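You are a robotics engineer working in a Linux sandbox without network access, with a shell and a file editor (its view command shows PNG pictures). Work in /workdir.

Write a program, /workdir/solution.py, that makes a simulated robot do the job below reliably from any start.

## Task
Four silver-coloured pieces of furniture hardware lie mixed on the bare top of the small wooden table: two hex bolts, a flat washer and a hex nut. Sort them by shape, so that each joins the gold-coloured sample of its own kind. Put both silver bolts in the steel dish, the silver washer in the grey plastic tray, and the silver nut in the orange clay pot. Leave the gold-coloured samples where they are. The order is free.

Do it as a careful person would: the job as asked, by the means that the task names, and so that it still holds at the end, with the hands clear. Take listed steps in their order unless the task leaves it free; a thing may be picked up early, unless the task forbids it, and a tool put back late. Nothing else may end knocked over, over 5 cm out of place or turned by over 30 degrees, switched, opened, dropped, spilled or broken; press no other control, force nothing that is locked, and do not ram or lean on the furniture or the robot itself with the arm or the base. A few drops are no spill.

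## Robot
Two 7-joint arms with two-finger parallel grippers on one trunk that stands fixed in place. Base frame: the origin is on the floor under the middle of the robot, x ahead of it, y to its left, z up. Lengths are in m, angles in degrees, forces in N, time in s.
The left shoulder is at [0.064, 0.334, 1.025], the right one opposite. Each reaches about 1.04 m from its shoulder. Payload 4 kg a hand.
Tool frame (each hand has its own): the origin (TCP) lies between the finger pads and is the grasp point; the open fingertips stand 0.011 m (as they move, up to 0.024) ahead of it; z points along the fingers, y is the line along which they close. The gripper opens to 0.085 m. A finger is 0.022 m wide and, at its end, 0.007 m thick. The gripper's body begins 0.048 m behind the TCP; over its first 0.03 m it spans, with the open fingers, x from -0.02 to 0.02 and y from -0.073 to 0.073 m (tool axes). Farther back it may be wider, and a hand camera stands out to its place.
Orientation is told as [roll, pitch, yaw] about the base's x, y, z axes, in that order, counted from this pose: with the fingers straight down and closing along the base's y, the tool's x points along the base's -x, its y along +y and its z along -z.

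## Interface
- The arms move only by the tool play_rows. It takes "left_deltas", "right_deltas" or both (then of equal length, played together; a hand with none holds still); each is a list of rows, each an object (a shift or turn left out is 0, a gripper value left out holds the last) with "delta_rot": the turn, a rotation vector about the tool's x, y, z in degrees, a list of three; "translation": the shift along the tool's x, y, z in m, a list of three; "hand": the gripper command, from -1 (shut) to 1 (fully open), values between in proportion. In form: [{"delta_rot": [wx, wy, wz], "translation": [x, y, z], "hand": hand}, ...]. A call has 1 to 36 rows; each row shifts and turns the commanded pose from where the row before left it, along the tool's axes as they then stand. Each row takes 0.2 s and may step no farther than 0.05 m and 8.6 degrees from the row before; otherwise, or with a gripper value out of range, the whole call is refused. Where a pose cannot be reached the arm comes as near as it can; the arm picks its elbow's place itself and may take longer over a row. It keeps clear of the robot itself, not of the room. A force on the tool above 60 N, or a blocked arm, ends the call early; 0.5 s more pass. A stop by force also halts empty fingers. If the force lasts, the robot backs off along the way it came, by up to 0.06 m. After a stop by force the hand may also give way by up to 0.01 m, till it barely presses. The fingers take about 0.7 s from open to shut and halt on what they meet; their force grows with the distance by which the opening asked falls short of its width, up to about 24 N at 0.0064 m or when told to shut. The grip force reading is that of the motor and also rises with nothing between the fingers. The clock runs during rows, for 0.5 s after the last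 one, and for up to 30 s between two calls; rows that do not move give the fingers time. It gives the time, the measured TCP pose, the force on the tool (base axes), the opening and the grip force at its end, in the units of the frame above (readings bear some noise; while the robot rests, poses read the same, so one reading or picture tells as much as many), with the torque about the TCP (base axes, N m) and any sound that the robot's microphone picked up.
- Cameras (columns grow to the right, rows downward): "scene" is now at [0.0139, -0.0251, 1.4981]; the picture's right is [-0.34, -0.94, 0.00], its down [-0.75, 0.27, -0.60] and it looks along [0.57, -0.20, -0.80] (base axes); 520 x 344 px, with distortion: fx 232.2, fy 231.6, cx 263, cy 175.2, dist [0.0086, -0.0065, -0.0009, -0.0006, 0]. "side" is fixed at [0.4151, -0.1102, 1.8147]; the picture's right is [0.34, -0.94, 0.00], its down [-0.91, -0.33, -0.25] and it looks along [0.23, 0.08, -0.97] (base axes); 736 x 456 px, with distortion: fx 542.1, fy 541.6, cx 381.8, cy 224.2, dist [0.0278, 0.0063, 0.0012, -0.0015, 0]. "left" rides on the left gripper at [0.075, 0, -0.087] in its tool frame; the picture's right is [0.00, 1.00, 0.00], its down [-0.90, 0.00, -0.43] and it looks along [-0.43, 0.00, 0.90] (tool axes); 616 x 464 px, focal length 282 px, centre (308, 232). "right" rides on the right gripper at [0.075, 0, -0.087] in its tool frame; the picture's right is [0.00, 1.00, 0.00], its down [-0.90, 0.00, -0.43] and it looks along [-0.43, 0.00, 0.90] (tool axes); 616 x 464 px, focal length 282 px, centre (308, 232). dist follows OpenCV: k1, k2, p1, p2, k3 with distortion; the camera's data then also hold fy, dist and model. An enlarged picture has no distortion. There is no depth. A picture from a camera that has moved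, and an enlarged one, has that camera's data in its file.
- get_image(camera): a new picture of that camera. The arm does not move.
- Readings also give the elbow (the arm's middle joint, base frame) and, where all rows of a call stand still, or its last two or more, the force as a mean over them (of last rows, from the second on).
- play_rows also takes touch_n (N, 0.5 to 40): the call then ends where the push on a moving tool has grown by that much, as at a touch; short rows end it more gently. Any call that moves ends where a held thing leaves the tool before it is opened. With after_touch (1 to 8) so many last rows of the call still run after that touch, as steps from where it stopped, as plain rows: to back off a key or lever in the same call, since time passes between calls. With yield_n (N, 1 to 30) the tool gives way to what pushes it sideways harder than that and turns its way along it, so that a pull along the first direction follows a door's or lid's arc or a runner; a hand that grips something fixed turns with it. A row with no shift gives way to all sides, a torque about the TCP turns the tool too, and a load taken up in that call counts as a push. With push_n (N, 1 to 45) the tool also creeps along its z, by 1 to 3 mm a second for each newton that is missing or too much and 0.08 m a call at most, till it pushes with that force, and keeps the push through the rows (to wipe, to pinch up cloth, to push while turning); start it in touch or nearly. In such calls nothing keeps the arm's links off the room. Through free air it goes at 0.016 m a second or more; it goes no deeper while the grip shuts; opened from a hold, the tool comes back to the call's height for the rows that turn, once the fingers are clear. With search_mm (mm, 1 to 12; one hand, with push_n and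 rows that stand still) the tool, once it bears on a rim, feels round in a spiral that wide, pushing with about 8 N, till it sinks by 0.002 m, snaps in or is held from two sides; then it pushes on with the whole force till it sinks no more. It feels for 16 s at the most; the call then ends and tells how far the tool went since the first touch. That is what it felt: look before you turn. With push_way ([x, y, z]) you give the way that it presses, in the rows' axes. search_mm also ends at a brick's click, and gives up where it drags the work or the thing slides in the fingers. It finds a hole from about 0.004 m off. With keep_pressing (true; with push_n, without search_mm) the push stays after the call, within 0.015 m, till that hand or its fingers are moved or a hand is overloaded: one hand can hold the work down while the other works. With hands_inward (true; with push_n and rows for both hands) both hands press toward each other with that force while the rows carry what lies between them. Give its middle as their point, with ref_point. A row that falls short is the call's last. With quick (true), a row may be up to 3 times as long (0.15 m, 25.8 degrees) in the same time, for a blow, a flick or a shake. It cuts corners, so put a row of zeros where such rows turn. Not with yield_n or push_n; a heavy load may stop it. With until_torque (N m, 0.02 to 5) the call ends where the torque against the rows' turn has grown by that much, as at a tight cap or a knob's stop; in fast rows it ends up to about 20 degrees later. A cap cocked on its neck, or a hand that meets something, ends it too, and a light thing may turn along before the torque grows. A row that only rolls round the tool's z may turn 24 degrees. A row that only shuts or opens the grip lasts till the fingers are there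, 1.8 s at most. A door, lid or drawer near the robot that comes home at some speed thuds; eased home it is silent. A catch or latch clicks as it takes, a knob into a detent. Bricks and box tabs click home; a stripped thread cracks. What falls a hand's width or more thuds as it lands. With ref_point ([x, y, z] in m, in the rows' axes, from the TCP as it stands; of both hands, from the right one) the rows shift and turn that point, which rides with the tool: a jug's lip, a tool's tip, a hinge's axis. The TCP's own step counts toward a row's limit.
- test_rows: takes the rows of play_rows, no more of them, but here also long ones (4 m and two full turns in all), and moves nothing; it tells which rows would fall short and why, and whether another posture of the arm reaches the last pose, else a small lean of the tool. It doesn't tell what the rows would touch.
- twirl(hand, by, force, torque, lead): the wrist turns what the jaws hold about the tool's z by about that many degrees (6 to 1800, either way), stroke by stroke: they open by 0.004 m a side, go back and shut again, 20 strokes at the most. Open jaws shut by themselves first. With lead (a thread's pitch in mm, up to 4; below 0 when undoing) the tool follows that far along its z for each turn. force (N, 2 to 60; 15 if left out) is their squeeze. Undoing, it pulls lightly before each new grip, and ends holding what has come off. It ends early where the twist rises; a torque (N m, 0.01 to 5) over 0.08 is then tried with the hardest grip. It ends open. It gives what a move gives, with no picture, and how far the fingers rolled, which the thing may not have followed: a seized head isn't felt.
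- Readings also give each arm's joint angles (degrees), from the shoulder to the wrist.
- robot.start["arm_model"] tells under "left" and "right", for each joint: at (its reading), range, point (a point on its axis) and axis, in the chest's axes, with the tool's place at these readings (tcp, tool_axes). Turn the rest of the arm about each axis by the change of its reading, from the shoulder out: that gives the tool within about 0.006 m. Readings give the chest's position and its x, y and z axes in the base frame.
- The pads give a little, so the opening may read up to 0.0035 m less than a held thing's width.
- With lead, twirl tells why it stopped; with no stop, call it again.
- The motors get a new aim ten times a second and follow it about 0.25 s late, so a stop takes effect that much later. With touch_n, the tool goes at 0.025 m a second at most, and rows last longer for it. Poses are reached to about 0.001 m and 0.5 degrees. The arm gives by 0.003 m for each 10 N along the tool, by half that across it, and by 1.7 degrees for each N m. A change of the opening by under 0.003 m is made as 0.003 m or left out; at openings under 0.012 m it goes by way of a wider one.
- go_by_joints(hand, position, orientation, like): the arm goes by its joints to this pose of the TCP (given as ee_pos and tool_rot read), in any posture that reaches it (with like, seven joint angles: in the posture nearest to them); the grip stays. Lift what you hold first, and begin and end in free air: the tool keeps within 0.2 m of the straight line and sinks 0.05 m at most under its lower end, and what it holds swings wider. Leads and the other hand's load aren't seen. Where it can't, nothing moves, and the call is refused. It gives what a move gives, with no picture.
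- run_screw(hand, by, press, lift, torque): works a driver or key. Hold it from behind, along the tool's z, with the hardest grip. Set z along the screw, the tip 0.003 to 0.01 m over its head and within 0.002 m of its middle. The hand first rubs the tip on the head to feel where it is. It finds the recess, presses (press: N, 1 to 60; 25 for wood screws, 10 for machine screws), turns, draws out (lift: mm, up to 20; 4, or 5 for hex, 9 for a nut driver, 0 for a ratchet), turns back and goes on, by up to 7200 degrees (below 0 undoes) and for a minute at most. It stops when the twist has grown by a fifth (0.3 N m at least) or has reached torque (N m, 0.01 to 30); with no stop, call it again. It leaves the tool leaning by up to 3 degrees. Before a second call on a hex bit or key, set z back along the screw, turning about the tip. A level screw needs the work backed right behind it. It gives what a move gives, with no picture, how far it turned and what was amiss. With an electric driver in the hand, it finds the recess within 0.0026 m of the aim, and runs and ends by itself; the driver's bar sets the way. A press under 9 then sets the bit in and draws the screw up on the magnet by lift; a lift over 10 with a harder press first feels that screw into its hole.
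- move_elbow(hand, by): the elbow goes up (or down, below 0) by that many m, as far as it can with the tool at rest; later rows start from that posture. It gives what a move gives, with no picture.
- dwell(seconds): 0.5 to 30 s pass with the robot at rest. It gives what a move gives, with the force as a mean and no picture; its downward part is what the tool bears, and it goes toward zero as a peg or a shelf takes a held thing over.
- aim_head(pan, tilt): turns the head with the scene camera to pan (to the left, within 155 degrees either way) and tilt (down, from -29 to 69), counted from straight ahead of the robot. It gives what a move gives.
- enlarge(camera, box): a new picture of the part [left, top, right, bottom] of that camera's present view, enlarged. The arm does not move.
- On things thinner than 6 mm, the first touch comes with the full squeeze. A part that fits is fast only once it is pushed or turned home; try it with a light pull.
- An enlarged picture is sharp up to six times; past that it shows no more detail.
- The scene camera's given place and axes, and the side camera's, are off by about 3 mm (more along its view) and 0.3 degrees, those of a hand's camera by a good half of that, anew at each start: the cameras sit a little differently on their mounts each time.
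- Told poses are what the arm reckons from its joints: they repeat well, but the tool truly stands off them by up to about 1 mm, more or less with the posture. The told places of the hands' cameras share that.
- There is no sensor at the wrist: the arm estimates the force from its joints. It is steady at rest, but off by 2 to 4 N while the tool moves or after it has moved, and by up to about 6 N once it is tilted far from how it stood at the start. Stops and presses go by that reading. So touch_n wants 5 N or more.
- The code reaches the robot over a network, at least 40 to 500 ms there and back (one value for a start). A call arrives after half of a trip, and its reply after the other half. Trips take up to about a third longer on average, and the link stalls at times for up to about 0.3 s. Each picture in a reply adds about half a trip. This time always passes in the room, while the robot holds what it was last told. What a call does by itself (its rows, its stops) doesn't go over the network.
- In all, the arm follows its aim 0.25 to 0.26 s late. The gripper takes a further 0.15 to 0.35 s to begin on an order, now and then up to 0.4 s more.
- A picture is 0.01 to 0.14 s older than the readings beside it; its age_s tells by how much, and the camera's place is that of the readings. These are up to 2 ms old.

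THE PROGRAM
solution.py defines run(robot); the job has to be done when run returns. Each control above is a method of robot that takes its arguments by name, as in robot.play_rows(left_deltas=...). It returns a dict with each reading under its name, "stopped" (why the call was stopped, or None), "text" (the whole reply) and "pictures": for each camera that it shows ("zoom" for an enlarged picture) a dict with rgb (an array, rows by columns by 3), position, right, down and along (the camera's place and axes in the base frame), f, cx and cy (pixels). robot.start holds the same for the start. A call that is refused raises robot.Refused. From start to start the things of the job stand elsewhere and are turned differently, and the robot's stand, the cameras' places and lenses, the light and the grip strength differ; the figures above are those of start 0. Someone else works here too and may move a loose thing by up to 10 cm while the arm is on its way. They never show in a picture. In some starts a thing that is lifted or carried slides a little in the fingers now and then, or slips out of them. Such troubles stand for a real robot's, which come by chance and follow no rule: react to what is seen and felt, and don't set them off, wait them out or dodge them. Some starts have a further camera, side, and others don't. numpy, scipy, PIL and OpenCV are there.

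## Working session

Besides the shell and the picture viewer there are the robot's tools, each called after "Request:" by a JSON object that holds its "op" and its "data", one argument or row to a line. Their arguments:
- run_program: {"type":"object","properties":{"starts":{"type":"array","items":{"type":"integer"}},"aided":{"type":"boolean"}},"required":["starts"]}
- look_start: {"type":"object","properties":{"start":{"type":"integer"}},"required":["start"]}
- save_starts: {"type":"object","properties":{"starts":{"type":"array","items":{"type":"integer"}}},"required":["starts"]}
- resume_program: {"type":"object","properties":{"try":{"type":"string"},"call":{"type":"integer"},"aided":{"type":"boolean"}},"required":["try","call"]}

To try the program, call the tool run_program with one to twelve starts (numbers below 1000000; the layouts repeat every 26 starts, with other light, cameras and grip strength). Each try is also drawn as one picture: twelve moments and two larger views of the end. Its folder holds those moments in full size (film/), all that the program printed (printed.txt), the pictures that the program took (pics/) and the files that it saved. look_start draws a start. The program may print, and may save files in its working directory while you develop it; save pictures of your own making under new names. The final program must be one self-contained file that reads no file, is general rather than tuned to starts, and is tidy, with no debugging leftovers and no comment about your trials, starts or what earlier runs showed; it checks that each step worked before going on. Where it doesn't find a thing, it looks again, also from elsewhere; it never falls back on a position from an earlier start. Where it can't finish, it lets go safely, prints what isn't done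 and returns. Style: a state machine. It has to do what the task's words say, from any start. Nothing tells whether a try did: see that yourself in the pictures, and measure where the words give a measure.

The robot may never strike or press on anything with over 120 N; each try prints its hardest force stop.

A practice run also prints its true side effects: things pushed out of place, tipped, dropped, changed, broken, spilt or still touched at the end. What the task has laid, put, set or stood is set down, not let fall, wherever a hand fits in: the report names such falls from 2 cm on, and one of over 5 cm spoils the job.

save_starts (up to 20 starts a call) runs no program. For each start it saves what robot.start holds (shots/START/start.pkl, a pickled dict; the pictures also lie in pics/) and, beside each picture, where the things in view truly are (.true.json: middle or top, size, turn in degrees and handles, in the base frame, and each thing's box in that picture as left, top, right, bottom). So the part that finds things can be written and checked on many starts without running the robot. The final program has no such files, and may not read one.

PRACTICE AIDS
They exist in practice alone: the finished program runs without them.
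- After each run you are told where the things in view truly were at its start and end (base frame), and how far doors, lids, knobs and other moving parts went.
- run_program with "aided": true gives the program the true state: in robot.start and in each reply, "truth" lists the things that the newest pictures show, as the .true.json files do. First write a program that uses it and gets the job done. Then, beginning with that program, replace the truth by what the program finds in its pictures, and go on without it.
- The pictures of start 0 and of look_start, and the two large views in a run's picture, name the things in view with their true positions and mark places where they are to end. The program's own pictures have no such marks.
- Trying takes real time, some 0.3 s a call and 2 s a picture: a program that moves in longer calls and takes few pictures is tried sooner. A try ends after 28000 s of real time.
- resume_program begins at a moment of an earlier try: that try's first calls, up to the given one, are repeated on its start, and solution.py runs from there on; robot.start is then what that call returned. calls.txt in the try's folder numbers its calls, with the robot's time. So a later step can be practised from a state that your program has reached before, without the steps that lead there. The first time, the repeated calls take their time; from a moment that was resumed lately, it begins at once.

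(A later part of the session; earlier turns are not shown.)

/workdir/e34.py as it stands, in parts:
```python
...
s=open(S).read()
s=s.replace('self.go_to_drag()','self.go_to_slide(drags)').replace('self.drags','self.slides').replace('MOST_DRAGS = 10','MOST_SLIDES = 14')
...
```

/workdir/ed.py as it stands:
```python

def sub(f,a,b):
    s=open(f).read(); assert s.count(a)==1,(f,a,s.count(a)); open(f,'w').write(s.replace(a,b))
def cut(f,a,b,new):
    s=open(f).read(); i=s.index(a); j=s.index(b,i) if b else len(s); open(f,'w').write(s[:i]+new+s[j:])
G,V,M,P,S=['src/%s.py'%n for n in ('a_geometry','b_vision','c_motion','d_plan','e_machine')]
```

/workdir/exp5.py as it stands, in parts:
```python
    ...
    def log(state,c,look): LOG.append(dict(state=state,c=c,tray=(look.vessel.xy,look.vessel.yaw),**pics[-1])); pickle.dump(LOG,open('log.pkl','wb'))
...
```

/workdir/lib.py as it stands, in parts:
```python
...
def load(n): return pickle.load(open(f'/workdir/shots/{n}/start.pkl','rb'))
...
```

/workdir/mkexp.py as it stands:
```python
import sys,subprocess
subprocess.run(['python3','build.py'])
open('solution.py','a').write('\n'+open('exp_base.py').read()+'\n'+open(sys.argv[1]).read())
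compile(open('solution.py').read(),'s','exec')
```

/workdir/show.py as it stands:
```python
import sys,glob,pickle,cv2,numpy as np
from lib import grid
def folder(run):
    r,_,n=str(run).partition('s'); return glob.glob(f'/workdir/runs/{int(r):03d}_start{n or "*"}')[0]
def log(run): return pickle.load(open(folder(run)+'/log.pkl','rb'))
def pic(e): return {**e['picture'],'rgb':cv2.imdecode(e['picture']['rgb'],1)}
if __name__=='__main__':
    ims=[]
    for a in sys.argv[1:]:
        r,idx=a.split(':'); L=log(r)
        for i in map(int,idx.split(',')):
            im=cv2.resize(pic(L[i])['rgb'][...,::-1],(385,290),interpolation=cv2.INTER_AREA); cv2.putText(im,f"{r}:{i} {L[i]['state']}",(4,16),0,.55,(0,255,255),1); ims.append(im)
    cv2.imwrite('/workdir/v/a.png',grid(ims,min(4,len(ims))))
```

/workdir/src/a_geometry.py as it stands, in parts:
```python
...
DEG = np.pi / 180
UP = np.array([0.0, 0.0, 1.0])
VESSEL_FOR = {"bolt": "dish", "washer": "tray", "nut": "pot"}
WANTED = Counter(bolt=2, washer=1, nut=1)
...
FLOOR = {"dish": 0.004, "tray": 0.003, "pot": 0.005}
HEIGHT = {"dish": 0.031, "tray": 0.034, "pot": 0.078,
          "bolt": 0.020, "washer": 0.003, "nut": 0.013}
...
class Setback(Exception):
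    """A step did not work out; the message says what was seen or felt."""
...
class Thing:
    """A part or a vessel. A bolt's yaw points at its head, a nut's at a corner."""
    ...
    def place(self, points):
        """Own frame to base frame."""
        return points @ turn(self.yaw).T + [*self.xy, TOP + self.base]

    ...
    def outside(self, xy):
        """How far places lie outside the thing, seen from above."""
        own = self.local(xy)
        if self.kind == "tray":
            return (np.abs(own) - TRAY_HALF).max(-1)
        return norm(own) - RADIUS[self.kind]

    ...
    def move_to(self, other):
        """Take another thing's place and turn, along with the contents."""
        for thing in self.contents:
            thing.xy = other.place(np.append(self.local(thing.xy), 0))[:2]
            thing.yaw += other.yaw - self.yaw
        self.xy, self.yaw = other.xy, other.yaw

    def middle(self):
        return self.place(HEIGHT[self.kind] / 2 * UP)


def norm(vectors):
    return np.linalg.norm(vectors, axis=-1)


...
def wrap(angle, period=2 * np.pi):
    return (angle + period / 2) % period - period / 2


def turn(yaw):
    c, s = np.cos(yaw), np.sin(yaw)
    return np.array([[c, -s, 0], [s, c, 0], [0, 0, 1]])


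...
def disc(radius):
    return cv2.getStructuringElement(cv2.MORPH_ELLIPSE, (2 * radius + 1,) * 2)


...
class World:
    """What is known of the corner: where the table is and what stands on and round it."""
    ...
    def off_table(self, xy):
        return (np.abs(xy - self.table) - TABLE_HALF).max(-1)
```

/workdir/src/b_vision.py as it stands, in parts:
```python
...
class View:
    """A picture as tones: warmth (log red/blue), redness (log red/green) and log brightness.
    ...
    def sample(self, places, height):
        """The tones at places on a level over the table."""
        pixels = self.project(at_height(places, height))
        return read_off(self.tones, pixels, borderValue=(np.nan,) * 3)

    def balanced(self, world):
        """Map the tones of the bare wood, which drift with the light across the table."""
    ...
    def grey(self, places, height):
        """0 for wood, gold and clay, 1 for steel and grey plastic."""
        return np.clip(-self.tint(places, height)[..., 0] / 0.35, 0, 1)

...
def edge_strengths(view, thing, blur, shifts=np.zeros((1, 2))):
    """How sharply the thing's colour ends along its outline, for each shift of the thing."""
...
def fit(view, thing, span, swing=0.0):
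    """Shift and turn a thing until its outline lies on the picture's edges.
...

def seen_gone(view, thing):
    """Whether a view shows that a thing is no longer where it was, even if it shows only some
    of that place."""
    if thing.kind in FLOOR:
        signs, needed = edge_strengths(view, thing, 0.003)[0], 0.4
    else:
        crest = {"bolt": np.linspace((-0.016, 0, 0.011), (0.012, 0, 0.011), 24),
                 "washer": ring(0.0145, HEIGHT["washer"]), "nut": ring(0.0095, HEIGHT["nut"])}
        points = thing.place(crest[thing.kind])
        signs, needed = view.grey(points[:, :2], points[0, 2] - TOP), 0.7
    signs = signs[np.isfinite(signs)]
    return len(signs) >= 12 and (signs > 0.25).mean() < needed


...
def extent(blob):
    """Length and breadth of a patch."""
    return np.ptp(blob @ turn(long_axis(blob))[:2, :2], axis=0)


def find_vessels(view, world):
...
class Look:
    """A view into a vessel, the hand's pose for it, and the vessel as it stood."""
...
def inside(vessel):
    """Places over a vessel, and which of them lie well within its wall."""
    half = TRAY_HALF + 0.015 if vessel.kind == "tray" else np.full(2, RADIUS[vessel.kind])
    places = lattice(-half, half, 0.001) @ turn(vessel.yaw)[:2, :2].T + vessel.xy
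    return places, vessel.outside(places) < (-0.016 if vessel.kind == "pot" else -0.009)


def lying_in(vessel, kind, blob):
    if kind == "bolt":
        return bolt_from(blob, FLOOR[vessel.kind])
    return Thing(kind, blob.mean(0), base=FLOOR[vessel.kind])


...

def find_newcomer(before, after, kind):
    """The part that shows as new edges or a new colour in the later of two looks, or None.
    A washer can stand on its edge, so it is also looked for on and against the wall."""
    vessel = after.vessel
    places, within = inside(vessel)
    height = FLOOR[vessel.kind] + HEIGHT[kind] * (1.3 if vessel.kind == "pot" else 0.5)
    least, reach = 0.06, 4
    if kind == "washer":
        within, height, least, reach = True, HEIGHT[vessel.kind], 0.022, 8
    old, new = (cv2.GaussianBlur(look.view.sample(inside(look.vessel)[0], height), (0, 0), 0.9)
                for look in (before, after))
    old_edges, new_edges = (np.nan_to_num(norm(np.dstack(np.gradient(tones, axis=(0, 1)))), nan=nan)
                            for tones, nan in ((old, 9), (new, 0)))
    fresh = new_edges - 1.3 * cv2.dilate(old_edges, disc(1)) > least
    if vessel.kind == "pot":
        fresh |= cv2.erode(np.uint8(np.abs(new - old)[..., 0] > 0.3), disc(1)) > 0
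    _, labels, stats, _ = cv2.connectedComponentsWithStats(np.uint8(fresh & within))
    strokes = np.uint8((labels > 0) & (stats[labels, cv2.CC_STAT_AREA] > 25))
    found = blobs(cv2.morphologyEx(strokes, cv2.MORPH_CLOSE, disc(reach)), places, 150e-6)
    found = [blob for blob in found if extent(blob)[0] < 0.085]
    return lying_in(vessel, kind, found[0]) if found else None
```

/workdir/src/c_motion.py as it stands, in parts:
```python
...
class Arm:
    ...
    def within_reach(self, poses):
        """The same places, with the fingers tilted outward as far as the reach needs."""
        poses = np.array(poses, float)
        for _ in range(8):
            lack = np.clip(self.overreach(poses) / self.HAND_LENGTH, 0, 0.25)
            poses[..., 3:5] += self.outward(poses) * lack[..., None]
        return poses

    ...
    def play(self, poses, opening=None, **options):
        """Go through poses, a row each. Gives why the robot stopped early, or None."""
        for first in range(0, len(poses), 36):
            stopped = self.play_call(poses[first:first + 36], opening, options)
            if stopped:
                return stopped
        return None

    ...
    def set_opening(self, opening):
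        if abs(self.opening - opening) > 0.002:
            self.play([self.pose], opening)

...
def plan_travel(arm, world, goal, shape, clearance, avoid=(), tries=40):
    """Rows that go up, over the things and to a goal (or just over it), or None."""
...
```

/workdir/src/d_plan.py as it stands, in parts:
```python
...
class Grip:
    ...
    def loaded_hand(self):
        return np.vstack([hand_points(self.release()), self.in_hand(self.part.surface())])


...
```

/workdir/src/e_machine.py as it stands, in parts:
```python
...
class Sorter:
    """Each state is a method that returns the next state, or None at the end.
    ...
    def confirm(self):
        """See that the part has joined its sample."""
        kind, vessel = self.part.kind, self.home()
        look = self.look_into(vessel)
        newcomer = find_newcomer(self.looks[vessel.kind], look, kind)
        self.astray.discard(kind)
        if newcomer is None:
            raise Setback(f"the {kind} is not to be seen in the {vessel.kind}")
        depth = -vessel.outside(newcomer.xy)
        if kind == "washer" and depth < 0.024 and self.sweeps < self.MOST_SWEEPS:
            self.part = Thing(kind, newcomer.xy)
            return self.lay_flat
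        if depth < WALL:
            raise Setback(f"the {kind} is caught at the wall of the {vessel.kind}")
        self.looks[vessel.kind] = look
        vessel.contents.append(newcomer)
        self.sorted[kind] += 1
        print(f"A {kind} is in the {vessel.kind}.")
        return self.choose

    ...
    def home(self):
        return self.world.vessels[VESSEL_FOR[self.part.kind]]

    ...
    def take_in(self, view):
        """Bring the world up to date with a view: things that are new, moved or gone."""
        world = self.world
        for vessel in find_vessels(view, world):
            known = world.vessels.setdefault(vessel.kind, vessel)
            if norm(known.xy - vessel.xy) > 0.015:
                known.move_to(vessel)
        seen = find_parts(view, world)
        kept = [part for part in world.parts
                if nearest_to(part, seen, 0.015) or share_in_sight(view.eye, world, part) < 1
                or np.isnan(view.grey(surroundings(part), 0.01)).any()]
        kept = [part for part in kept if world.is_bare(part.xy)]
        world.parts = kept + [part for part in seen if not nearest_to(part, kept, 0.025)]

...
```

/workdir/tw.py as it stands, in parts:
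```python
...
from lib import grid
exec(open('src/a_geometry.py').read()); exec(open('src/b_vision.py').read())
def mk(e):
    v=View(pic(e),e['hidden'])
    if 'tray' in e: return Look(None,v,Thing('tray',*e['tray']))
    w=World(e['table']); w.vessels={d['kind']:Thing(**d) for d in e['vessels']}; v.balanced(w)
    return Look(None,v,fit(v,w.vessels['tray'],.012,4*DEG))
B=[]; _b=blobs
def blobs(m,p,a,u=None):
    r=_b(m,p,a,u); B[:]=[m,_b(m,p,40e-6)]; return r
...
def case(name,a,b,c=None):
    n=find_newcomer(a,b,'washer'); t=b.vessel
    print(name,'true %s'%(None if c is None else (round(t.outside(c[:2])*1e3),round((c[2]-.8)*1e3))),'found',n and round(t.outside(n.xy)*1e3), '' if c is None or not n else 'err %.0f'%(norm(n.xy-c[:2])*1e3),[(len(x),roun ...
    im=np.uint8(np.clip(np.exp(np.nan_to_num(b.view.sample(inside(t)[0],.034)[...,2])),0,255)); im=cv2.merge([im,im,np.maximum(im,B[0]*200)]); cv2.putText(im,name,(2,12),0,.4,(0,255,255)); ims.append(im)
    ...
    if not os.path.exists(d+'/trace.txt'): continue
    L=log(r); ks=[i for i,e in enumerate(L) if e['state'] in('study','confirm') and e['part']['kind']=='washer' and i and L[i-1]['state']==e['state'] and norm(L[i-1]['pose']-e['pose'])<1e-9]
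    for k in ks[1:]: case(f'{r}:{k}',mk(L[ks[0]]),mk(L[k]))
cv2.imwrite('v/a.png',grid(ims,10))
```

View /workdir/v/a.png

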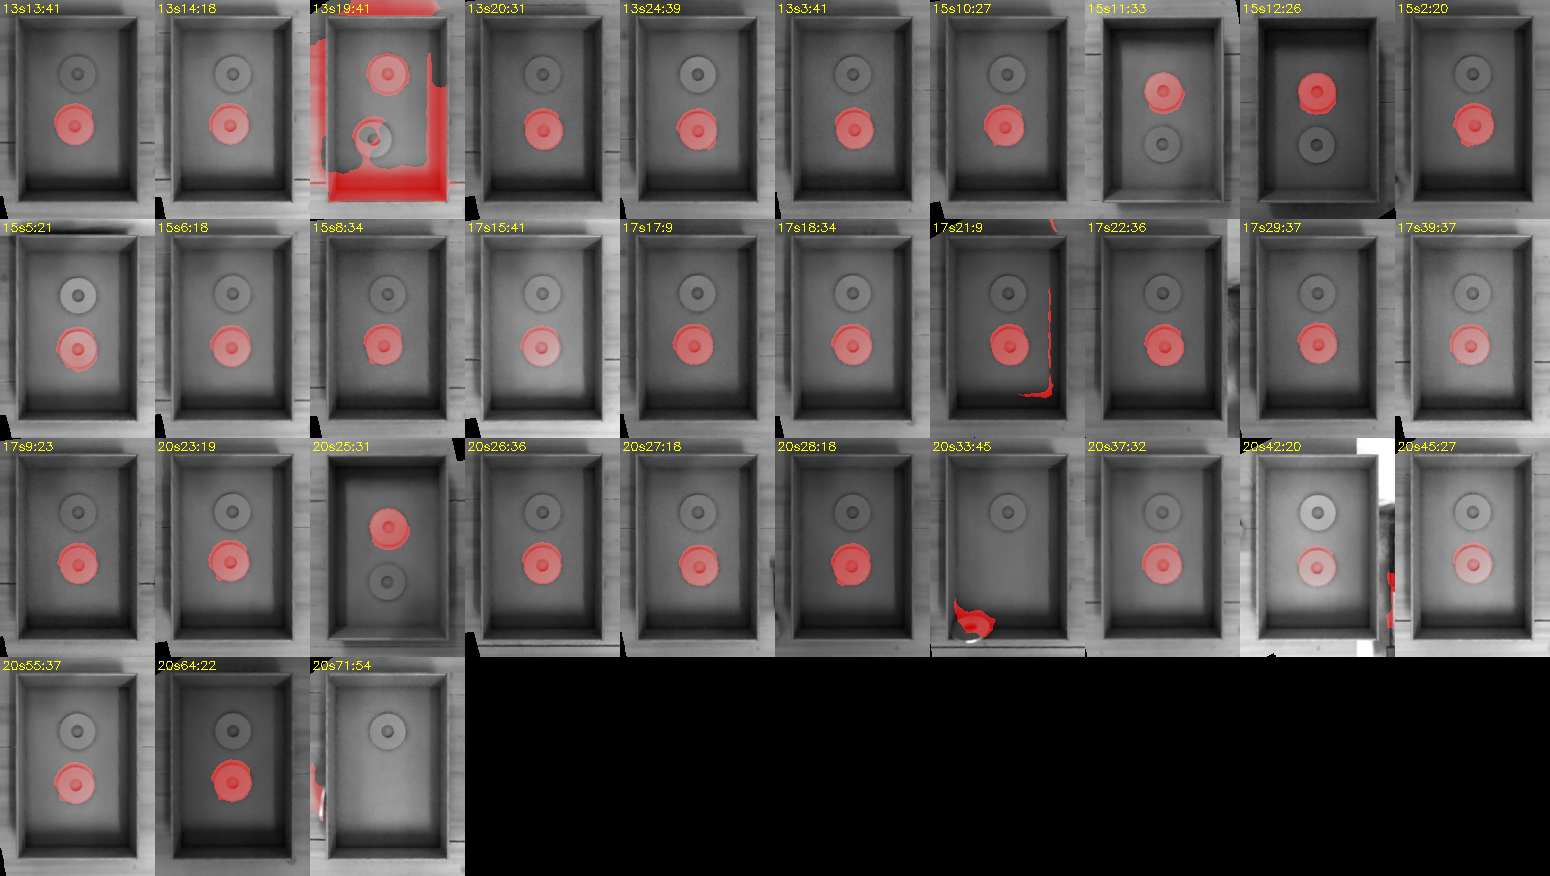

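```bash
cd /workdir && sed -i "s/'true %s'%(None if c is None else (round(t.outside(c\[:2\])\*1e3),round((c\[2\]-.8)\*1e3)))/'true',(None if c is None else (round(t.outside(c[:2])*1e3),round((c[2]-.8)*1e3)))/" tw.py && rm -f v/a.png && OMP_NUM_THREADS=1 python3 tw.py exp; cat > jumps.py <<'E'
import glob,os,sys,pickle,numpy as np
for d in sorted(sum((glob.glob('runs/%s_*'%a) for a in sys.argv[1:]),[])):
    L=pickle.load(open(d+'/log.pkl','rb')); last={}
    for i,e in enumerate(L):
        for v in e['vessels']:
            k=v['kind']
            if k in last and np.linalg.norm(last[k]['xy']-v['xy'])>.007: print(os.path.basename(d),i-1,L[i-1]['state'],k,last[k]['xy'].round(3),v['xy'].round(3),round(np.degrees(last[k]['yaw'])),round(np.degrees(v['yaw'])))
            last[k]=v
E
python3 jumps.py 013 015 017 020
```

```text
21s64:1 true (46, 1) found None  [(51, 14, 13)]
21s64:2 true (7, 18) found 5 err 2 [(171, 5, 37)]
21s64:3 true (8, 18) found 8 err 3 [(292, 8, 40), (210, -49, 22), (54, -53, 20)]
21s64:4 true None found -53  [(1156, -53, 41), (532, 9, 43), (68, 9, 13)]
21s26:1 true (8, 19) found 5 err 8 [(256, 5, 42)]
21s26:2 true None found 10  [(403, 10, 39)]
21s21:1 true None found 10  [(407, 10, 40)]
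21s22:1 true (643, -799) found None  []
22s21:1 true (41, 1) found 10 err 31 [(350, 10, 38)]
22s21:2 true (-51, 4) found -52 err 6 [(1355, -52, 43)]
22s21:3 true (9, 19) found 9 err 16 [(376, 9, 54)]
22s21:4 true (33, 1) found 10 err 24 [(463, 10, 42)]
22s21:5 true (-32, 4) found -33 err 2 [(1445, -33, 48)]
22s21:6 true (-8, 22) found -12 err 6 [(809, -12, 47)]
22s21:7 true (-33, 4) found -39 err 6 [(1303, -39, 43)]
22s26:1 true None found 9  [(188, 9, 38)]
22s22:1 true (-54, 4) found -57 err 5 [(1295, -57, 41)]
22s22:2 true (-5, 22) found -11 err 26 [(827, 10, 120), (179, -11, 19), (103, -20, 16)]
22s22:3 true (-5, 22) found 9 err 129 [(602, 9, 53), (558, 10, 67), (478, -53, 36), (431, -11, 42)]
22s22:4 true (-4, 22) found -57 err 115 [(964, -57, 42), (518, 9, 44), (466, 11, 57), (291, 10, 30)]
22s22:5 true (-4, 22) found -54 err 118 [(1094, -54, 43), (971, 10, 136), (559, -13, 46), (180, 13, 41)]
22s64:1 true (31, 1) found 10 err 23 [(451, 10, 41)]
22s64:2 true (-31, 4) found -36 err 7 [(1398, -36, 42)]
22s64:3 true (41, 1) found 10 err 31 [(374, 10, 39), (85, 10, 12)]
22s64:4 true (-41, 4) found -48 err 7 [(1370, -48, 43), (90, 10, 13)]
22s64:5 true (35, 1) found 10 err 25 [(196, 10, 40), (92, 10, 12)]
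22s64:6 true (-38, 4) found -40 err 8 [(1385, -40, 44), (62, 9, 11)]
013_start19 33 survey tray [0.502 0.012] [ 0.533 -0.02 ] 0 89
013_start19 34 survey tray [ 0.533 -0.02 ] [0.503 0.012] 89 -180
015_start8 43 inspect tray [ 0.73  -0.243] [ 0.699 -0.276] 180 90
```

View /workdir/v/a.png

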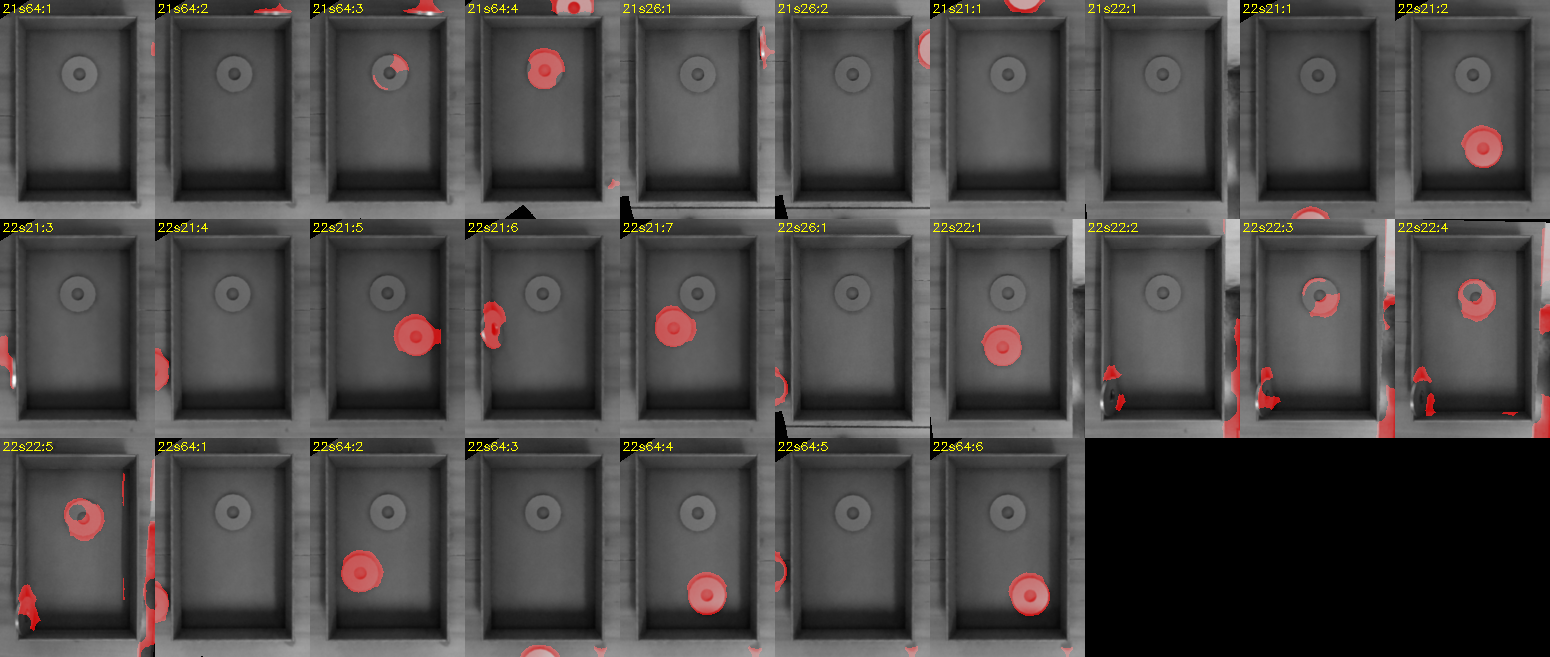

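```bash
cd /workdir && cat > e36.py <<'E'
from ed import *
cut(V,'def find_newcomer(',None,'''def changes(before, after, height):
    """How a later look differs from an earlier one at the places over a vessel: by how much
    edges have grown, and by how much each tone lies outside those that were near."""
    old, new = (cv2.GaussianBlur(look.view.sample(inside(look.vessel)[0], height), (0, 0), 0.9)
                for look in (before, after))
    shown = cv2.erode(np.uint8(np.isfinite(old + new).all(-1)), disc(2))
    old, new = np.nan_to_num([old, new - np.nanmedian(new - old, axis=(0, 1))])
    old_edges, new_edges = (norm(np.dstack(np.gradient(tones, axis=(0, 1))))
                            for tones in (old, new))
    beyond = new - np.clip(new, cv2.erode(old, disc(1)), cv2.dilate(old, disc(1)))
    return shown * (new_edges - 1.3 * cv2.dilate(old_edges, disc(1))), shown[..., None] * beyond


def largest_patch(marks, places, reach):
    """The places of the largest group of marks that could be one part, or None."""
    _, labels, stats, _ = cv2.connectedComponentsWithStats(np.uint8(marks))
    strokes = np.uint8((labels > 0) & (stats[labels, cv2.CC_STAT_AREA] > 25))
    groups = cv2.morphologyEx(strokes, cv2.MORPH_CLOSE, disc(reach), borderValue=0) | strokes
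    return next((blob for blob in blobs(groups, places, 130e-6) if extent(blob)[0] < 0.085), None)


def find_newcomer(before, after, kind, world):
    """The part that has come to a vessel between two looks, or None. A washer can stand on
    its edge, so it is also looked for on the tray's wall and against it."""
    vessel = after.vessel
    places, within = inside(vessel)
    if kind == "washer":
        edges, tones = changes(before, after, HEIGHT["tray"])
        marks = (edges > 0.022) | (np.abs(tones[..., 0]) > 0.12) | (tones[..., 2] > 0.25)
        gold = np.uint8(within & (after.view.grey(places, HEIGHT["tray"]) < 0.15))
        marks &= cv2.dilate(cv2.erode(gold, disc(2)), disc(7)) == 0
        marks &= (vessel.outside(places) < -0.002) | (world.off_table(places) < -0.015)
        blob = largest_patch(marks, places, 8)
    else:
        height = FLOOR[vessel.kind] + HEIGHT[kind] * (1.3 if kind == "nut" else 0.5)
        edges, tones = changes(before, after, height)
        marks = (edges > 0.06) | (kind == "nut") & (np.abs(tones[..., 0]) > 0.3)
        blob = largest_patch(marks & within, places, 4)
    return None if blob is None else lying_in(vessel, kind, blob)
''')
sub(S,'find_newcomer(self.looks[vessel.kind], look, kind)','find_newcomer(self.looks[vessel.kind], look, kind, self.world)')
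sub(S,'if norm(known.xy - vessel.xy) > 0.015:\n                known','if norm(known.xy - vessel.xy) > 0.015 and fits_better(view, vessel, known):\n                known')
sub(V,'def seen_gone(view, thing):','''def fits_better(view, thing, other):
    """Whether more of a thing's outline than of another's has an edge under it."""
    new, old = (np.nansum(edge_strengths(view, each, 0.003).clip(0, 0.5) - 0.25)
                for each in (thing, other))
    return new > old + 1


def seen_gone(view, thing):''')
cut(G,'''        for thing in self.contents:
            thing.xy = other.place''','''    def middle(self):''','''        by = wrap(other.yaw - self.yaw, np.pi)
        for thing in self.contents:
            thing.xy = other.xy + turn(by)[:2, :2] @ (thing.xy - self.xy)
            thing.yaw += by
        self.xy, self.yaw = other.xy, self.yaw + by

''')
E
python3 e36.py && python3 - <<'E'
from ed import *
f='tw.py'
sub(f,"    if 'tray' in e: return Look(None,v,Thing('tray',*e['tray']))\n","    global w\n    if 'tray' in e:\n        w=World({'21':np.array([.5,.17]),'64':np.array([.55,.22])}.get(r[3:],np.array([.75,-.08]))); w.vessels={'tray':Thing('tray',*e['tray'])}; return Look(None,v.balanced(w),w.vessels['tray'])\n")
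sub(f,"find_newcomer(a,b,'washer')","find_newcomer(a,b,KIND,w)")
sub(f,"=='washer' and i","==KIND and i")
sub(f,"ims=[]\n","ims=[]; KIND=[k for k in ('bolt','nut','washer') if k in sys.argv+['washer']][0]\n")
sub(f,"fit(v,w.vessels['tray'],.012,4*DEG)","fit(v,w.vessels[VESSEL_FOR[KIND]],.012,4*DEG*(KIND=='washer'))")
sub(f,"for k in ks[1:]: case(f'{r}:{k}',mk(L[ks[0]]),mk(L[k]))","for j,k in zip(ks,ks[1:]): case(f'{r}:{k}',mk(L[j if KIND=='bolt' else ks[0]]),mk(L[k]))")
E
rm -f v/a.png; OMP_NUM_THREADS=1 python3 tw.py | grep "s33\|s71\|None  \|), (" ; for k in bolt nut; do OMP_NUM_THREADS=1 python3 tw.py $k | sed 's/true None found//; s/  */ /g' | awk '{printf "%s %s | ", $1,$3}' | sed 's/\[(//g; s/,//g'; echo; done; OMP_NUM_THREADS=1 python3 tw.py exp
```

```text
13s19:41 true None found None  [(22219, -58, 220)]
17s21:9 true None found -60  [(1262, -60, 41), (272, -27, 36), (158, -20, 80)]
20s33:45 true None found -16  [(1128, -16, 44)]
20s71:54 true None found 4  [(203, 4, 36), (140, 12, 36)]
13s13:18 863 | 13s13:25 715 | 13s14:27 698 | 13s14:34 567 | 13s19:26 538 | 13s19:52 569 | 13s20:9 676 | 13s20:41 594 | 13s24:11 672 | 13s24:18 725 | 13s3:9 693 | 13s3:29 630 | 15s10:9 681 | 15s10:34 591 | 15s11:11 903 | 15s11:40 679 | 15s12:9 609 | 15s12:42 731 | 15s2:11 335 | 15s2:36 815 | 15s5:30 616 | 15s5:37 693 | 15s6:27 774 | 15s6:34 618 | 15s8:49 740 | 15s8:59 584 | 17s15:24 636 | 17s15:31 532 | 17s17:18 666 | 17s17:34 668 | 17s18:18 521 | 17s18:25 602 | 17s21:27 697 | 17s21:34 593 | 17s22:11 847 | 17s22:27 813 | 17s29:9 651 | 17s29:25 800 | 17s39:18 643 | 17s39:25 553 | 17s9:10 595 | 17s9:41 562 | 20s23:26 620 | 20s23:33 558 | 20s25:9 572 | 20s25:45 635 | 20s26:11 786 | 20s26:27 549 | 20s27:9 614 | 20s27:34 550 | 20s28:25 822 | 20s28:41 641 | 20s33:19 820 | 20s33:32 594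 | 20s37:23 851 | 20s37:39 558 | 20s42:11 802 | 20s42:32 619 | 20s45:18 757 | 20s45:40 545 | 20s55:9 656 | 20s55:25 729 | 20s64:13 730 | 20s64:38 578 | 20s71:18 707 | 20s71:34 676 | 
13s13:9 817 | 13s14:9 770 | 13s19:9 825 | 13s20:18 785 | 13s24:27 665 | 13s3:18 690 | 15s10:18 564 | 15s11:24 659 | 15s12:35 741 | 15s2:29 761 | 15s5:12 910 | 15s6:9 787 | 15s8:9 750 | 17s15:9 690 | 17s17:27 894 | 17s18:9 909 | 17s21:18 707 | 17s22:20 837 | 17s29:18 909 | 17s39:9 747 | 17s9:48 476 | 20s23:42 625 | 20s25:18 564 | 20s26:20 854 | 20s27:27 787 | 20s28:34 911 | 20s33:52 839 | 20s37:10 840 | 20s42:42 848 | 20s45:9 801 | 20s55:18 735 | 20s64:31 1001 | 20s71:9 845 | 
21s64:1 true (46, 1) found None  [(51, 14, 13)]
21s64:2 true (7, 18) found 4 err 4 [(245, 4, 37)]
21s64:3 true (8, 18) found 4 err 5 [(246, 4, 40)]
21s64:4 true None found 8  [(613, 8, 43), (48, 8, 10)]
21s26:1 true (8, 19) found 4 err 8 [(235, 4, 42)]
21s26:2 true None found 10  [(401, 10, 39)]
21s21:1 true None found 10  [(399, 10, 40)]
21s22:1 true (643, -799) found None  []
22s21:1 true (41, 1) found 10 err 31 [(342, 10, 38)]
22s21:2 true (-51, 4) found -52 err 6 [(1355, -52, 43)]
22s21:3 true (9, 19) found 5 err 10 [(345, 5, 55)]
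22s21:4 true (33, 1) found 9 err 24 [(475, 9, 42)]
22s21:5 true (-32, 4) found -33 err 2 [(1445, -33, 48)]
22s21:6 true (-8, 22) found -12 err 6 [(811, -12, 47)]
22s21:7 true (-33, 4) found -39 err 6 [(1303, -39, 43)]
22s26:1 true None found 10  [(355, 10, 37)]
22s22:1 true (-54, 4) found -57 err 5 [(1295, -57, 41)]
22s22:2 true (-5, 22) found -12 err 8 [(373, -12, 27), (199, -11, 19)]
22s22:3 true (-5, 22) found -10 err 8 [(611, -10, 48)]
22s22:4 true (-4, 22) found -13 err 10 [(708, -13, 49)]
22s22:5 true (-4, 22) found -12 err 11 [(787, -12, 48), (233, 5, 62), (101, -48, 31), (57, -16, 32)]
22s64:1 true (31, 1) found 10 err 23 [(454, 10, 41)]
22s64:2 true (-31, 4) found -36 err 7 [(1398, -36, 42)]
22s64:3 true (41, 1) found 10 err 31 [(374, 10, 39), (58, 9, 12)]
22s64:4 true (-41, 4) found -48 err 7 [(1370, -48, 43), (60, 9, 13)]
22s64:5 true (35, 1) found 11 err 24 [(344, 11, 40), (64, 8, 12)]
22s64:6 true (-38, 4) found -40 err 8 [(1385, -40, 44), (42, 8, 11)]
```

View /workdir/v/a.png

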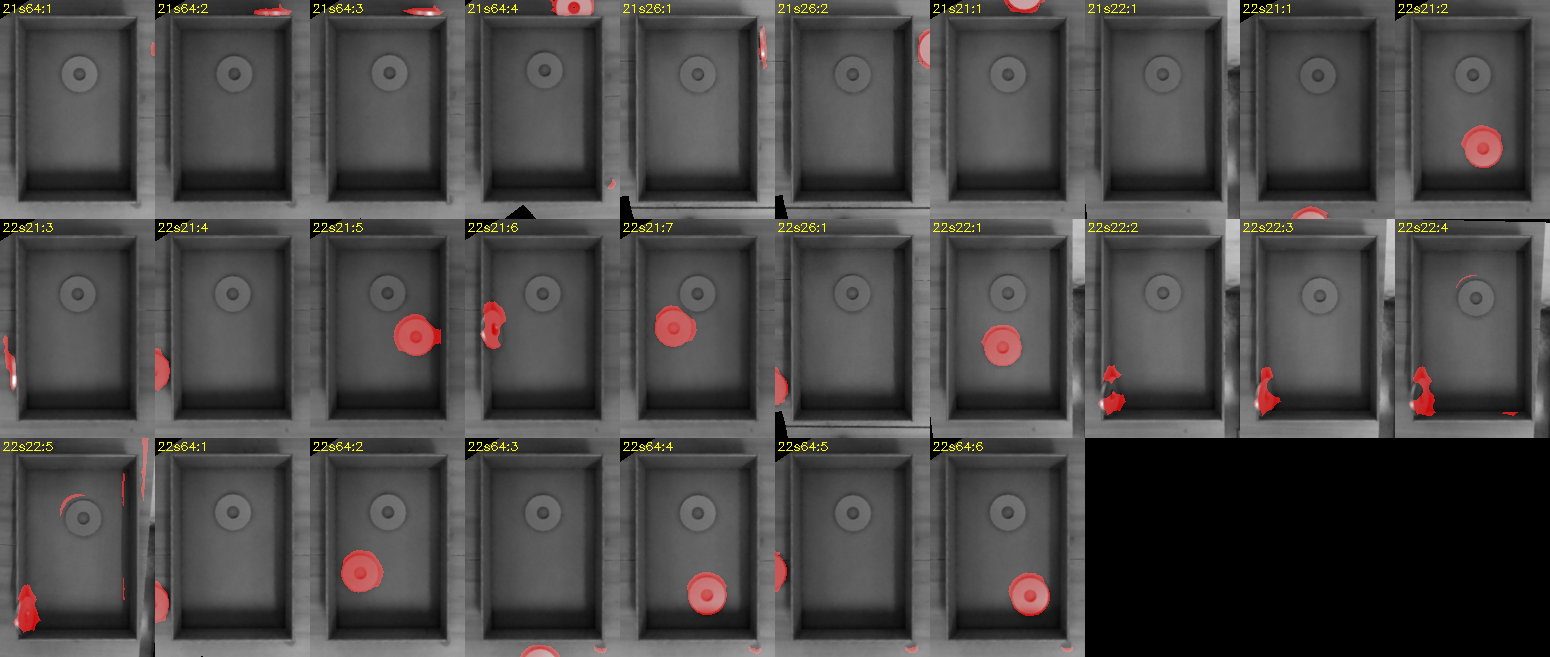

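```bash
cd /workdir && cat > tf.py <<'E'
from show import log,pic
exec(open('src/a_geometry.py').read()); exec(open('src/b_vision.py').read())
for r,i in (('13s19',33),('13s19',34),('15s8',43)):
    e=log(r)[i]; w=World(e['table']); w.vessels={d['kind']:Thing(**d) for d in e['vessels']}; v=View(pic(e),e['hidden']).balanced(w)
    for t in find_vessels(v,w):
        if t.kind=='tray': print(r,i,t.xy.round(3),round(t.yaw/DEG),fits_better(v,t,w.vessels['tray']),[np.nansum(edge_strengths(v,x,.003).clip(0,.5)-.25).round(1) for x in (t,w.vessels['tray'])])
E
OMP_NUM_THREADS=1 python3 tf.py; cat > exp6.py <<'E'
def run(robot):
    WANTED.clear(); WANTED['washer']=1
    rng=np.random.default_rng(int(abs(robot.start['right_ee_pos'][0])*1e5)+1)
    offs=[.002,.000,-.001,-.003]
    carry,choose,lay=Sorter.carry,Sorter.choose,Sorter.lay_flat
    def choose2(s):
        if s.sorted['washer']: return s.finish
        ws=[p for p in s.world.parts if p.kind=='washer' or not any(norm(p.xy-q)<.02 for q in s.__dict__.setdefault('others',[p.xy for p in s.world.parts if p.kind!='washer']))]
        if not ws: s.part=Thing('washer',np.zeros(2)); return s.confirm
        s.part=ws[0]; return s.inspect if 'tray' in s.looks else s.study
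    def carry2(s):
        if not offs: return carry(s)
        off=offs.pop(0); arm=s.arm; tray=s.world.vessels['tray']
        own=np.array([-.094-off,rng.uniform(-.045,.045),0]) if rng.random()<.4 else np.array([rng.uniform(-.08,0),.062+off,0])
        p=arm.pose.copy(); p[:3]=replace(tray,yaw=wrap(tray.yaw,np.pi)).place(own)+.043*UP+np.append(arm.pose[:2]-s.part.xy,0); p=arm.within_reach(p)
        arm.play(plan_travel(arm,s.world,p,s.grip.loaded_hand(),.01)); arm.set_opening(.05); s.holding=False
        raise Setback('drop %s'%(own[:2]*1e3).round())
    def lay2(s):
        print('lay_flat depth %.0f'%(s.home().outside(s.part.xy)*1e3)); return lay(s)
    Sorter.choose,Sorter.carry,Sorter.lay_flat=choose2,carry2,lay2; Sorter.MOST_SETBACKS=10; Sorter.MOST_SWEEPS=7
    Sorter(robot).run()
E
python3 mkexp.py exp6.py
```

```text
13s19 33 [ 0.533 -0.02 ] 89 False [np.float64(4.8), np.float64(6.5)]
13s19 34 [0.503 0.012] -180 True [np.float64(15.0), np.float64(-2.6)]
15s8 43 [ 0.699 -0.276] 90 False [np.float64(4.8), np.float64(7.1)]
1757 lines
```

Request:
{"op": "run_program", "data": {
  "starts": [21,26,22,64,18,45],
  "aided": true
}}

```text
start 21: the program ran to its end; ended at 154 s after 78 calls; force stops 0; side effects: none; picture: runs/023_start21/film.png
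truly, at the start (base frame, m): hex bolt middle [0.356, 0.246, 0.81], turned 143.0 degrees; steel parts dish middle [0.53, 0.187, 0.816], turned -90.0 degrees; hex bolt middle [0.29, 0.25, 0.808], turned -37.0 degrees; flat washer middle [0.285, -0.002, 0.801], turned 23.0 degrees; mini paint tray middle [0.56, -0.023, 0.817], turned -90.0 degrees; hex nut middle [0.381, -0.07, 0.806], turned -118.0 degrees; clay pot middle [0.53, 0.327, 0.839], turned -90.0 degrees; gas alarm test key middle [0.712, 0.17, 1.23], slid to -0.0 (shut 0.0, open 0.004); flat washer middle [0.6, -0.023, 0.804], turned -90.0 degrees; hex nut middle [0.53, 0.327, 0.811], turned -90.0 degrees; hex bolt middle [0.53, 0.187, 0.814], turned -90.0 degrees
truly, at the end (base frame, m): hex bolt middle [0.356, 0.246, 0.81], turned 143.0 degrees; steel parts dish middle [0.53, 0.187, 0.816], turned -90.0 degrees; hex bolt middle [0.29, 0.25, 0.808], turned -37.0 degrees; flat washer middle [0.525, 0.005, 0.804], turned 1.0 degrees; mini paint tray middle [0.56, -0.023, 0.817], turned -90.0 degrees; hex nut middle [0.381, -0.07, 0.806], turned -118.0 degrees; clay pot middle [0.53, 0.327, 0.839], turned -90.0 degrees; gas alarm test key middle [0.712, 0.17, 1.23], slid to -0.0 (shut 0.0, open 0.004); hex bolt middle [0.53, 0.187, 0.814], turned -90.0 degrees; flat washer middle [0.6, -0.023, 0.804], turned -90.0 degrees; hex nut middle [0.53, 0.327, 0.811], turned -90.0 degrees
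truly, parts that move: gas alarm test key slides from 0 (shut) to 4 (open) mm: -0 at the start, -0 to -0 on the way, -0 at the end
carry2: drop [-96. -29.]
carry2: drop [-94.   9.]
lay_flat depth 2
carry2: drop [-26.  61.]
lay_flat depth -10
A washer is in the tray.
Done: all four parts were seen in their vessels.

start 26: the program ran to its end; ended at 333 s after 175 calls; force stops 0; side effects: hex bolt was let fall 3 cm into its place; picture: runs/023_start26/film.png
truly, at the start (base frame, m): hex bolt middle [0.61, -0.102, 0.81], turned -129.0 degrees; steel parts dish middle [0.747, -0.03, 0.816], turned -90.0 degrees; hex bolt middle [0.605, -0.347, 0.808], turned 51.0 degrees; flat washer middle [0.562, -0.003, 0.801], turned 48.0 degrees; mini paint tray middle [0.777, -0.24, 0.817], turned -90.0 degrees; hex nut middle [0.634, -0.235, 0.806], turned 110.0 degrees; clay pot middle [0.747, 0.11, 0.839], turned -90.0 degrees; furnace service switch middle [0.262, 0.315, 0.865], turned to 25.0 degrees (shut -25.0, open 25.0); hex nut middle [0.747, 0.11, 0.811], turned -90.0 degrees; hex bolt middle [0.747, -0.03, 0.814], turned -90.0 degrees
truly, at the end (base frame, m): hex bolt middle [0.61, -0.102, 0.81], turned -129.0 degrees; steel parts dish middle [0.747, -0.03, 0.816], turned -90.0 degrees; hex bolt middle [0.699, -0.237, 0.807], turned -86.0 degrees; flat washer middle [0.675, -0.267, 0.819], turned -82.0 degrees; mini paint tray middle [0.777, -0.241, 0.817], turned -90.0 degrees; hex nut middle [0.634, -0.235, 0.806], turned 110.0 degrees; clay pot middle [0.747, 0.11, 0.839], turned -90.0 degrees; gas alarm test key middle [0.962, -0.08, 1.23], slid to -0.0 (shut 0.0, open 0.004); hex bolt middle [0.747, -0.03, 0.814],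 turned -90.0 degrees; flat washer middle [0.817, -0.24, 0.804], turned -90.0 degrees; hex nut middle [0.747, 0.11, 0.811], turned -90.0 degrees
truly, parts that move: furnace service switch turns from -25 (shut) to 25 (open) degrees: 25 at the start, 25 to 25 on the way, 25 at the end; gas alarm test key slides from 0 (shut) to 4 (open) mm: -0 at the start, -0 to -0 on the way, -0 at the end
carry2: drop [-9. 64.]
take: the washer is not properly between the fingers
carry2: drop [-73.  62.]
take: the washer is not properly between the fingers
carry2: drop [-93. -14.]
lay_flat depth -16
lay_flat depth -16
lay_flat depth -16
lay_flat depth -17
lay_flat depth -18
lay_flat depth -20
lay_flat depth -19
A washer is in the tray.
Done: all four parts were seen in their vessels.

start 22: the program ran to its end; ended at 258 s after 101 calls; force stops 0; side effects: none; picture: runs/023_start22/film.png
truly, at the start (base frame, m): hex bolt middle [0.562, -0.007, 0.81], turned -169.0 degrees; steel parts dish middle [0.78, -0.096, 0.816], turned -90.0 degrees; hex bolt middle [0.576, -0.346, 0.808], turned -29.0 degrees; flat washer middle [0.565, 0.128, 0.801], turned 160.0 degrees; mini paint tray middle [0.81, -0.306, 0.817], turned -90.0 degrees; hex nut middle [0.611, -0.111, 0.806], turned -41.0 degrees; clay pot middle [0.78, 0.044, 0.839], turned -90.0 degrees; furnace service switch middle [0.262, 0.315, 0.865], turned to 25.0 degrees (shut -25.0, open 25.0)
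truly, at the end (base frame, m): hex bolt middle [0.562, -0.007, 0.81], turned -169.0 degrees; steel parts dish middle [0.78, -0.096, 0.816], turned -90.0 degrees; hex bolt middle [0.576, -0.346, 0.808], turned -29.0 degrees; flat washer middle [0.739, -0.347, 0.804], turned 13.0 degrees; mini paint tray middle [0.808, -0.313, 0.817], turned -88.0 degrees; hex nut middle [0.611, -0.111, 0.806], turned -41.0 degrees; clay pot middle [0.78, 0.044, 0.839], turned -90.0 degrees; gas alarm test key middle [0.962, -0.08, 1.23], slid to -0.0 (shut 0.0, open 0.004); hex bolt middle [0.78, -0.096, 0.814], turned -90.0 degrees; hex nut middle [0.78, 0.044, 0.811], turned -90.0 degrees
truly, parts that move: furnace service switch turns from -25 (shut) to 25 (open) degrees: 25 at the start, 25 to 25 on the way, 25 at the end; gas alarm test key slides from 0 (shut) to 4 (open) mm: -0 at the start, -0 to -0 on the way, -0 at the end; furnace mode dial turns from 0 (shut) to 120 (open) degrees: 0 at the start, 0 to 0 on the way, 0 at the end
carry2: drop [-96.  36.]
carry2: drop [-59.  62.]
drag: the fingers did not feel the bolt
inspect: no bolt is where one was seen
lay_flat depth 7
carry2: drop [-93. -32.]
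lay_flat depth -19
A washer is in the tray.
Done: all four parts were seen in their vessels.

start 64: the program ran to its end; ended at 249 s after 121 calls; force stops 0; side effects: washer was dropped, not set down; flat washer was let fall 5 cm into its place; picture: runs/023_start64/film.png
truly, at the start (base frame, m): hex bolt middle [0.401, 0.367, 0.81], turned 178.0 degrees; steel parts dish middle [0.611, 0.27, 0.816], turned -90.0 degrees; hex bolt middle [0.35, 0.147, 0.808], turned 118.0 degrees; flat washer middle [0.369, 0.229, 0.801], turned -24.0 degrees; mini paint tray middle [0.641, 0.06, 0.817], turned -90.0 degrees; hex nut middle [0.468, 0.293, 0.806], turned 2.0 degrees; clay pot middle [0.611, 0.41, 0.839], turned -90.0 degrees
truly, at the end (base frame, m): hex bolt middle [0.401, 0.367, 0.81], turned 178.0 degrees; steel parts dish middle [0.611, 0.27, 0.816], turned -90.0 degrees; hex bolt middle [0.35, 0.147, 0.808], turned 118.0 degrees; flat washer middle [0.633, 0.092, 0.804], turned -159.0 degrees; mini paint tray middle [0.673, 0.048, 0.817], turned -103.0 degrees; hex nut middle [0.468, 0.293, 0.806], turned 2.0 degrees; clay pot middle [0.611, 0.41, 0.839], turned -90.0 degrees; hex bolt middle [0.611, 0.27, 0.814], turned -90.0 degrees
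truly, parts that move: gas alarm test key slides from 0 (shut) to 4 (open) mm: -0 at the start, -0 to -0 on the way, -0 at the end
carry2: drop [-47.  64.]
lay_flat depth 3
carry2: drop [-94. -35.]
drag: the fingers did not feel the bolt
inspect: no bolt is where one was seen
lay_flat depth 6
carry2: drop [-49.  61.]
carry2: drop [-13.  59.]
lay_flat depth 11
lay2: there is no way to lay the washer flat
A washer is in the tray.
Done: all four parts were seen in their vessels.

start 18: the program ran to its end; ended at 222 s after 102 calls; force stops 0; side effects: none; picture: runs/023_start18/film.png
truly, at the start (base frame, m): hex bolt middle [0.54, 0.05, 0.81], turned 114.0 degrees; steel parts dish middle [0.81, -0.03, 0.816], turned -90.0 degrees; hex bolt middle [0.585, -0.04, 0.808], turned -90.0 degrees; flat washer middle [0.691, -0.277, 0.801], turned -75.0 degrees; mini paint tray middle [0.84, -0.24, 0.817], turned -90.0 degrees; hex nut middle [0.526, -0.286, 0.806], turned 90.0 degrees; clay pot middle [0.81, 0.11, 0.839], turned -90.0 degrees; furnace service switch middle [0.262, 0.315, 0.865], turned to 25.0 degrees (shut -25.0, open 25.0)
truly, at the end (base frame, m): hex bolt middle [0.54, 0.05, 0.81], turned 114.0 degrees; steel parts dish middle [0.81, -0.03, 0.816], turned -90.0 degrees; hex bolt middle [0.585, -0.04, 0.808], turned -90.0 degrees; flat washer middle [0.819, -0.236, 0.804], turned -61.0 degrees; mini paint tray middle [0.847, -0.24, 0.817], turned -89.0 degrees; hex nut middle [0.526, -0.286, 0.806], turned 90.0 degrees; clay pot middle [0.81, 0.11, 0.839], turned -90.0 degrees; gas alarm test key middle [0.962, -0.08, 1.23], slid to -0.0 (shut 0.0, open 0.004); hex bolt middle [0.81, -0.03, 0.814], turned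 -90.0 degrees
truly, parts that move: furnace service switch turns from -25 (shut) to 25 (open) degrees: 25 at the start, 25 to 25 on the way, 25 at the end; gas alarm test key slides from 0 (shut) to 4 (open) mm: -0 at the start, -0 to -0 on the way, -0 at the end
carry2: drop [-96.  -5.]
carry2: drop [-59.  62.]
carry2: drop [-93. -29.]
carry2: drop [-42.  59.]
A washer is in the tray.
Done: all four parts were seen in their vessels.

start 45: the program ran to its end; ended at 289 s after 135 calls; force stops 0; side effects: none; picture: runs/023_start45/film.png
truly, at the start (base frame, m): hex bolt middle [0.543, 0.357, 0.81], turned 76.0 degrees; steel parts dish middle [0.469, 0.22, 0.816], turned -90.0 degrees; hex bolt middle [0.267, 0.131, 0.808], turned -51.0 degrees; flat washer middle [0.457, 0.127, 0.801], turned -92.0 degrees; mini paint tray middle [0.499, 0.01, 0.817], turned -90.0 degrees; hex nut middle [0.43, -0.082, 0.806], turned 108.0 degrees; clay pot middle [0.469, 0.36, 0.839], turned -90.0 degrees; flat washer middle [0.539, 0.01, 0.804], turned -90.0 degrees; hex bolt middle [0.469, 0.22, 0.814], turned -90.0 degrees; gas alarm test key middle [0.712, 0.17, 1.23], slid to -0.0 (shut 0.0, open 0.004); hex nut middle [0.469, 0.36, 0.811], turned -90.0 degrees
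truly, at the end (base frame, m): hex bolt middle [0.543, 0.357, 0.81], turned 76.0 degrees; steel parts dish middle [0.469, 0.22, 0.816], turned -90.0 degrees; hex bolt middle [0.267, 0.131, 0.808], turned -51.0 degrees; flat washer middle [0.433, -0.002, 0.804], turned -57.0 degrees; mini paint tray middle [0.499, 0.005, 0.817], turned -88.0 degrees; hex nut middle [0.436, -0.034, 0.809], turned 10.0 degrees; clay pot middle [0.469, 0.36, 0.839], turned -90.0 degrees; gas alarm test key middle [0.712, 0.17, 1.23], slid to -0.0 (shut 0.0, open 0.004); hex bolt middle [0.469, 0.22, 0.814], turned -90.0 degrees; flat washer middle [0.539, 0.007, 0.804], turned -88.0 degrees
truly, parts that move: gas alarm test key slides from 0 (shut) to 4 (open) mm: -0 at the start, -0 to -0 on the way, -0 at the end
carry2: drop [-70.  64.]
carry2: drop [-42.  62.]
drag: the fingers did not feel the bolt
inspect: no bolt is where one was seen
lay_flat depth 7
lay_flat depth 7
carry2: drop [-37.  61.]
carry2: drop [-91. -23.]
confirm: the washer is not to be seen in the tray
confirm: the washer is not to be seen in the tray
confirm: the washer is not to be seen in the tray
confirm: the washer is not to be seen in the tray
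Not done: 1 washer not seen in the tray.
```

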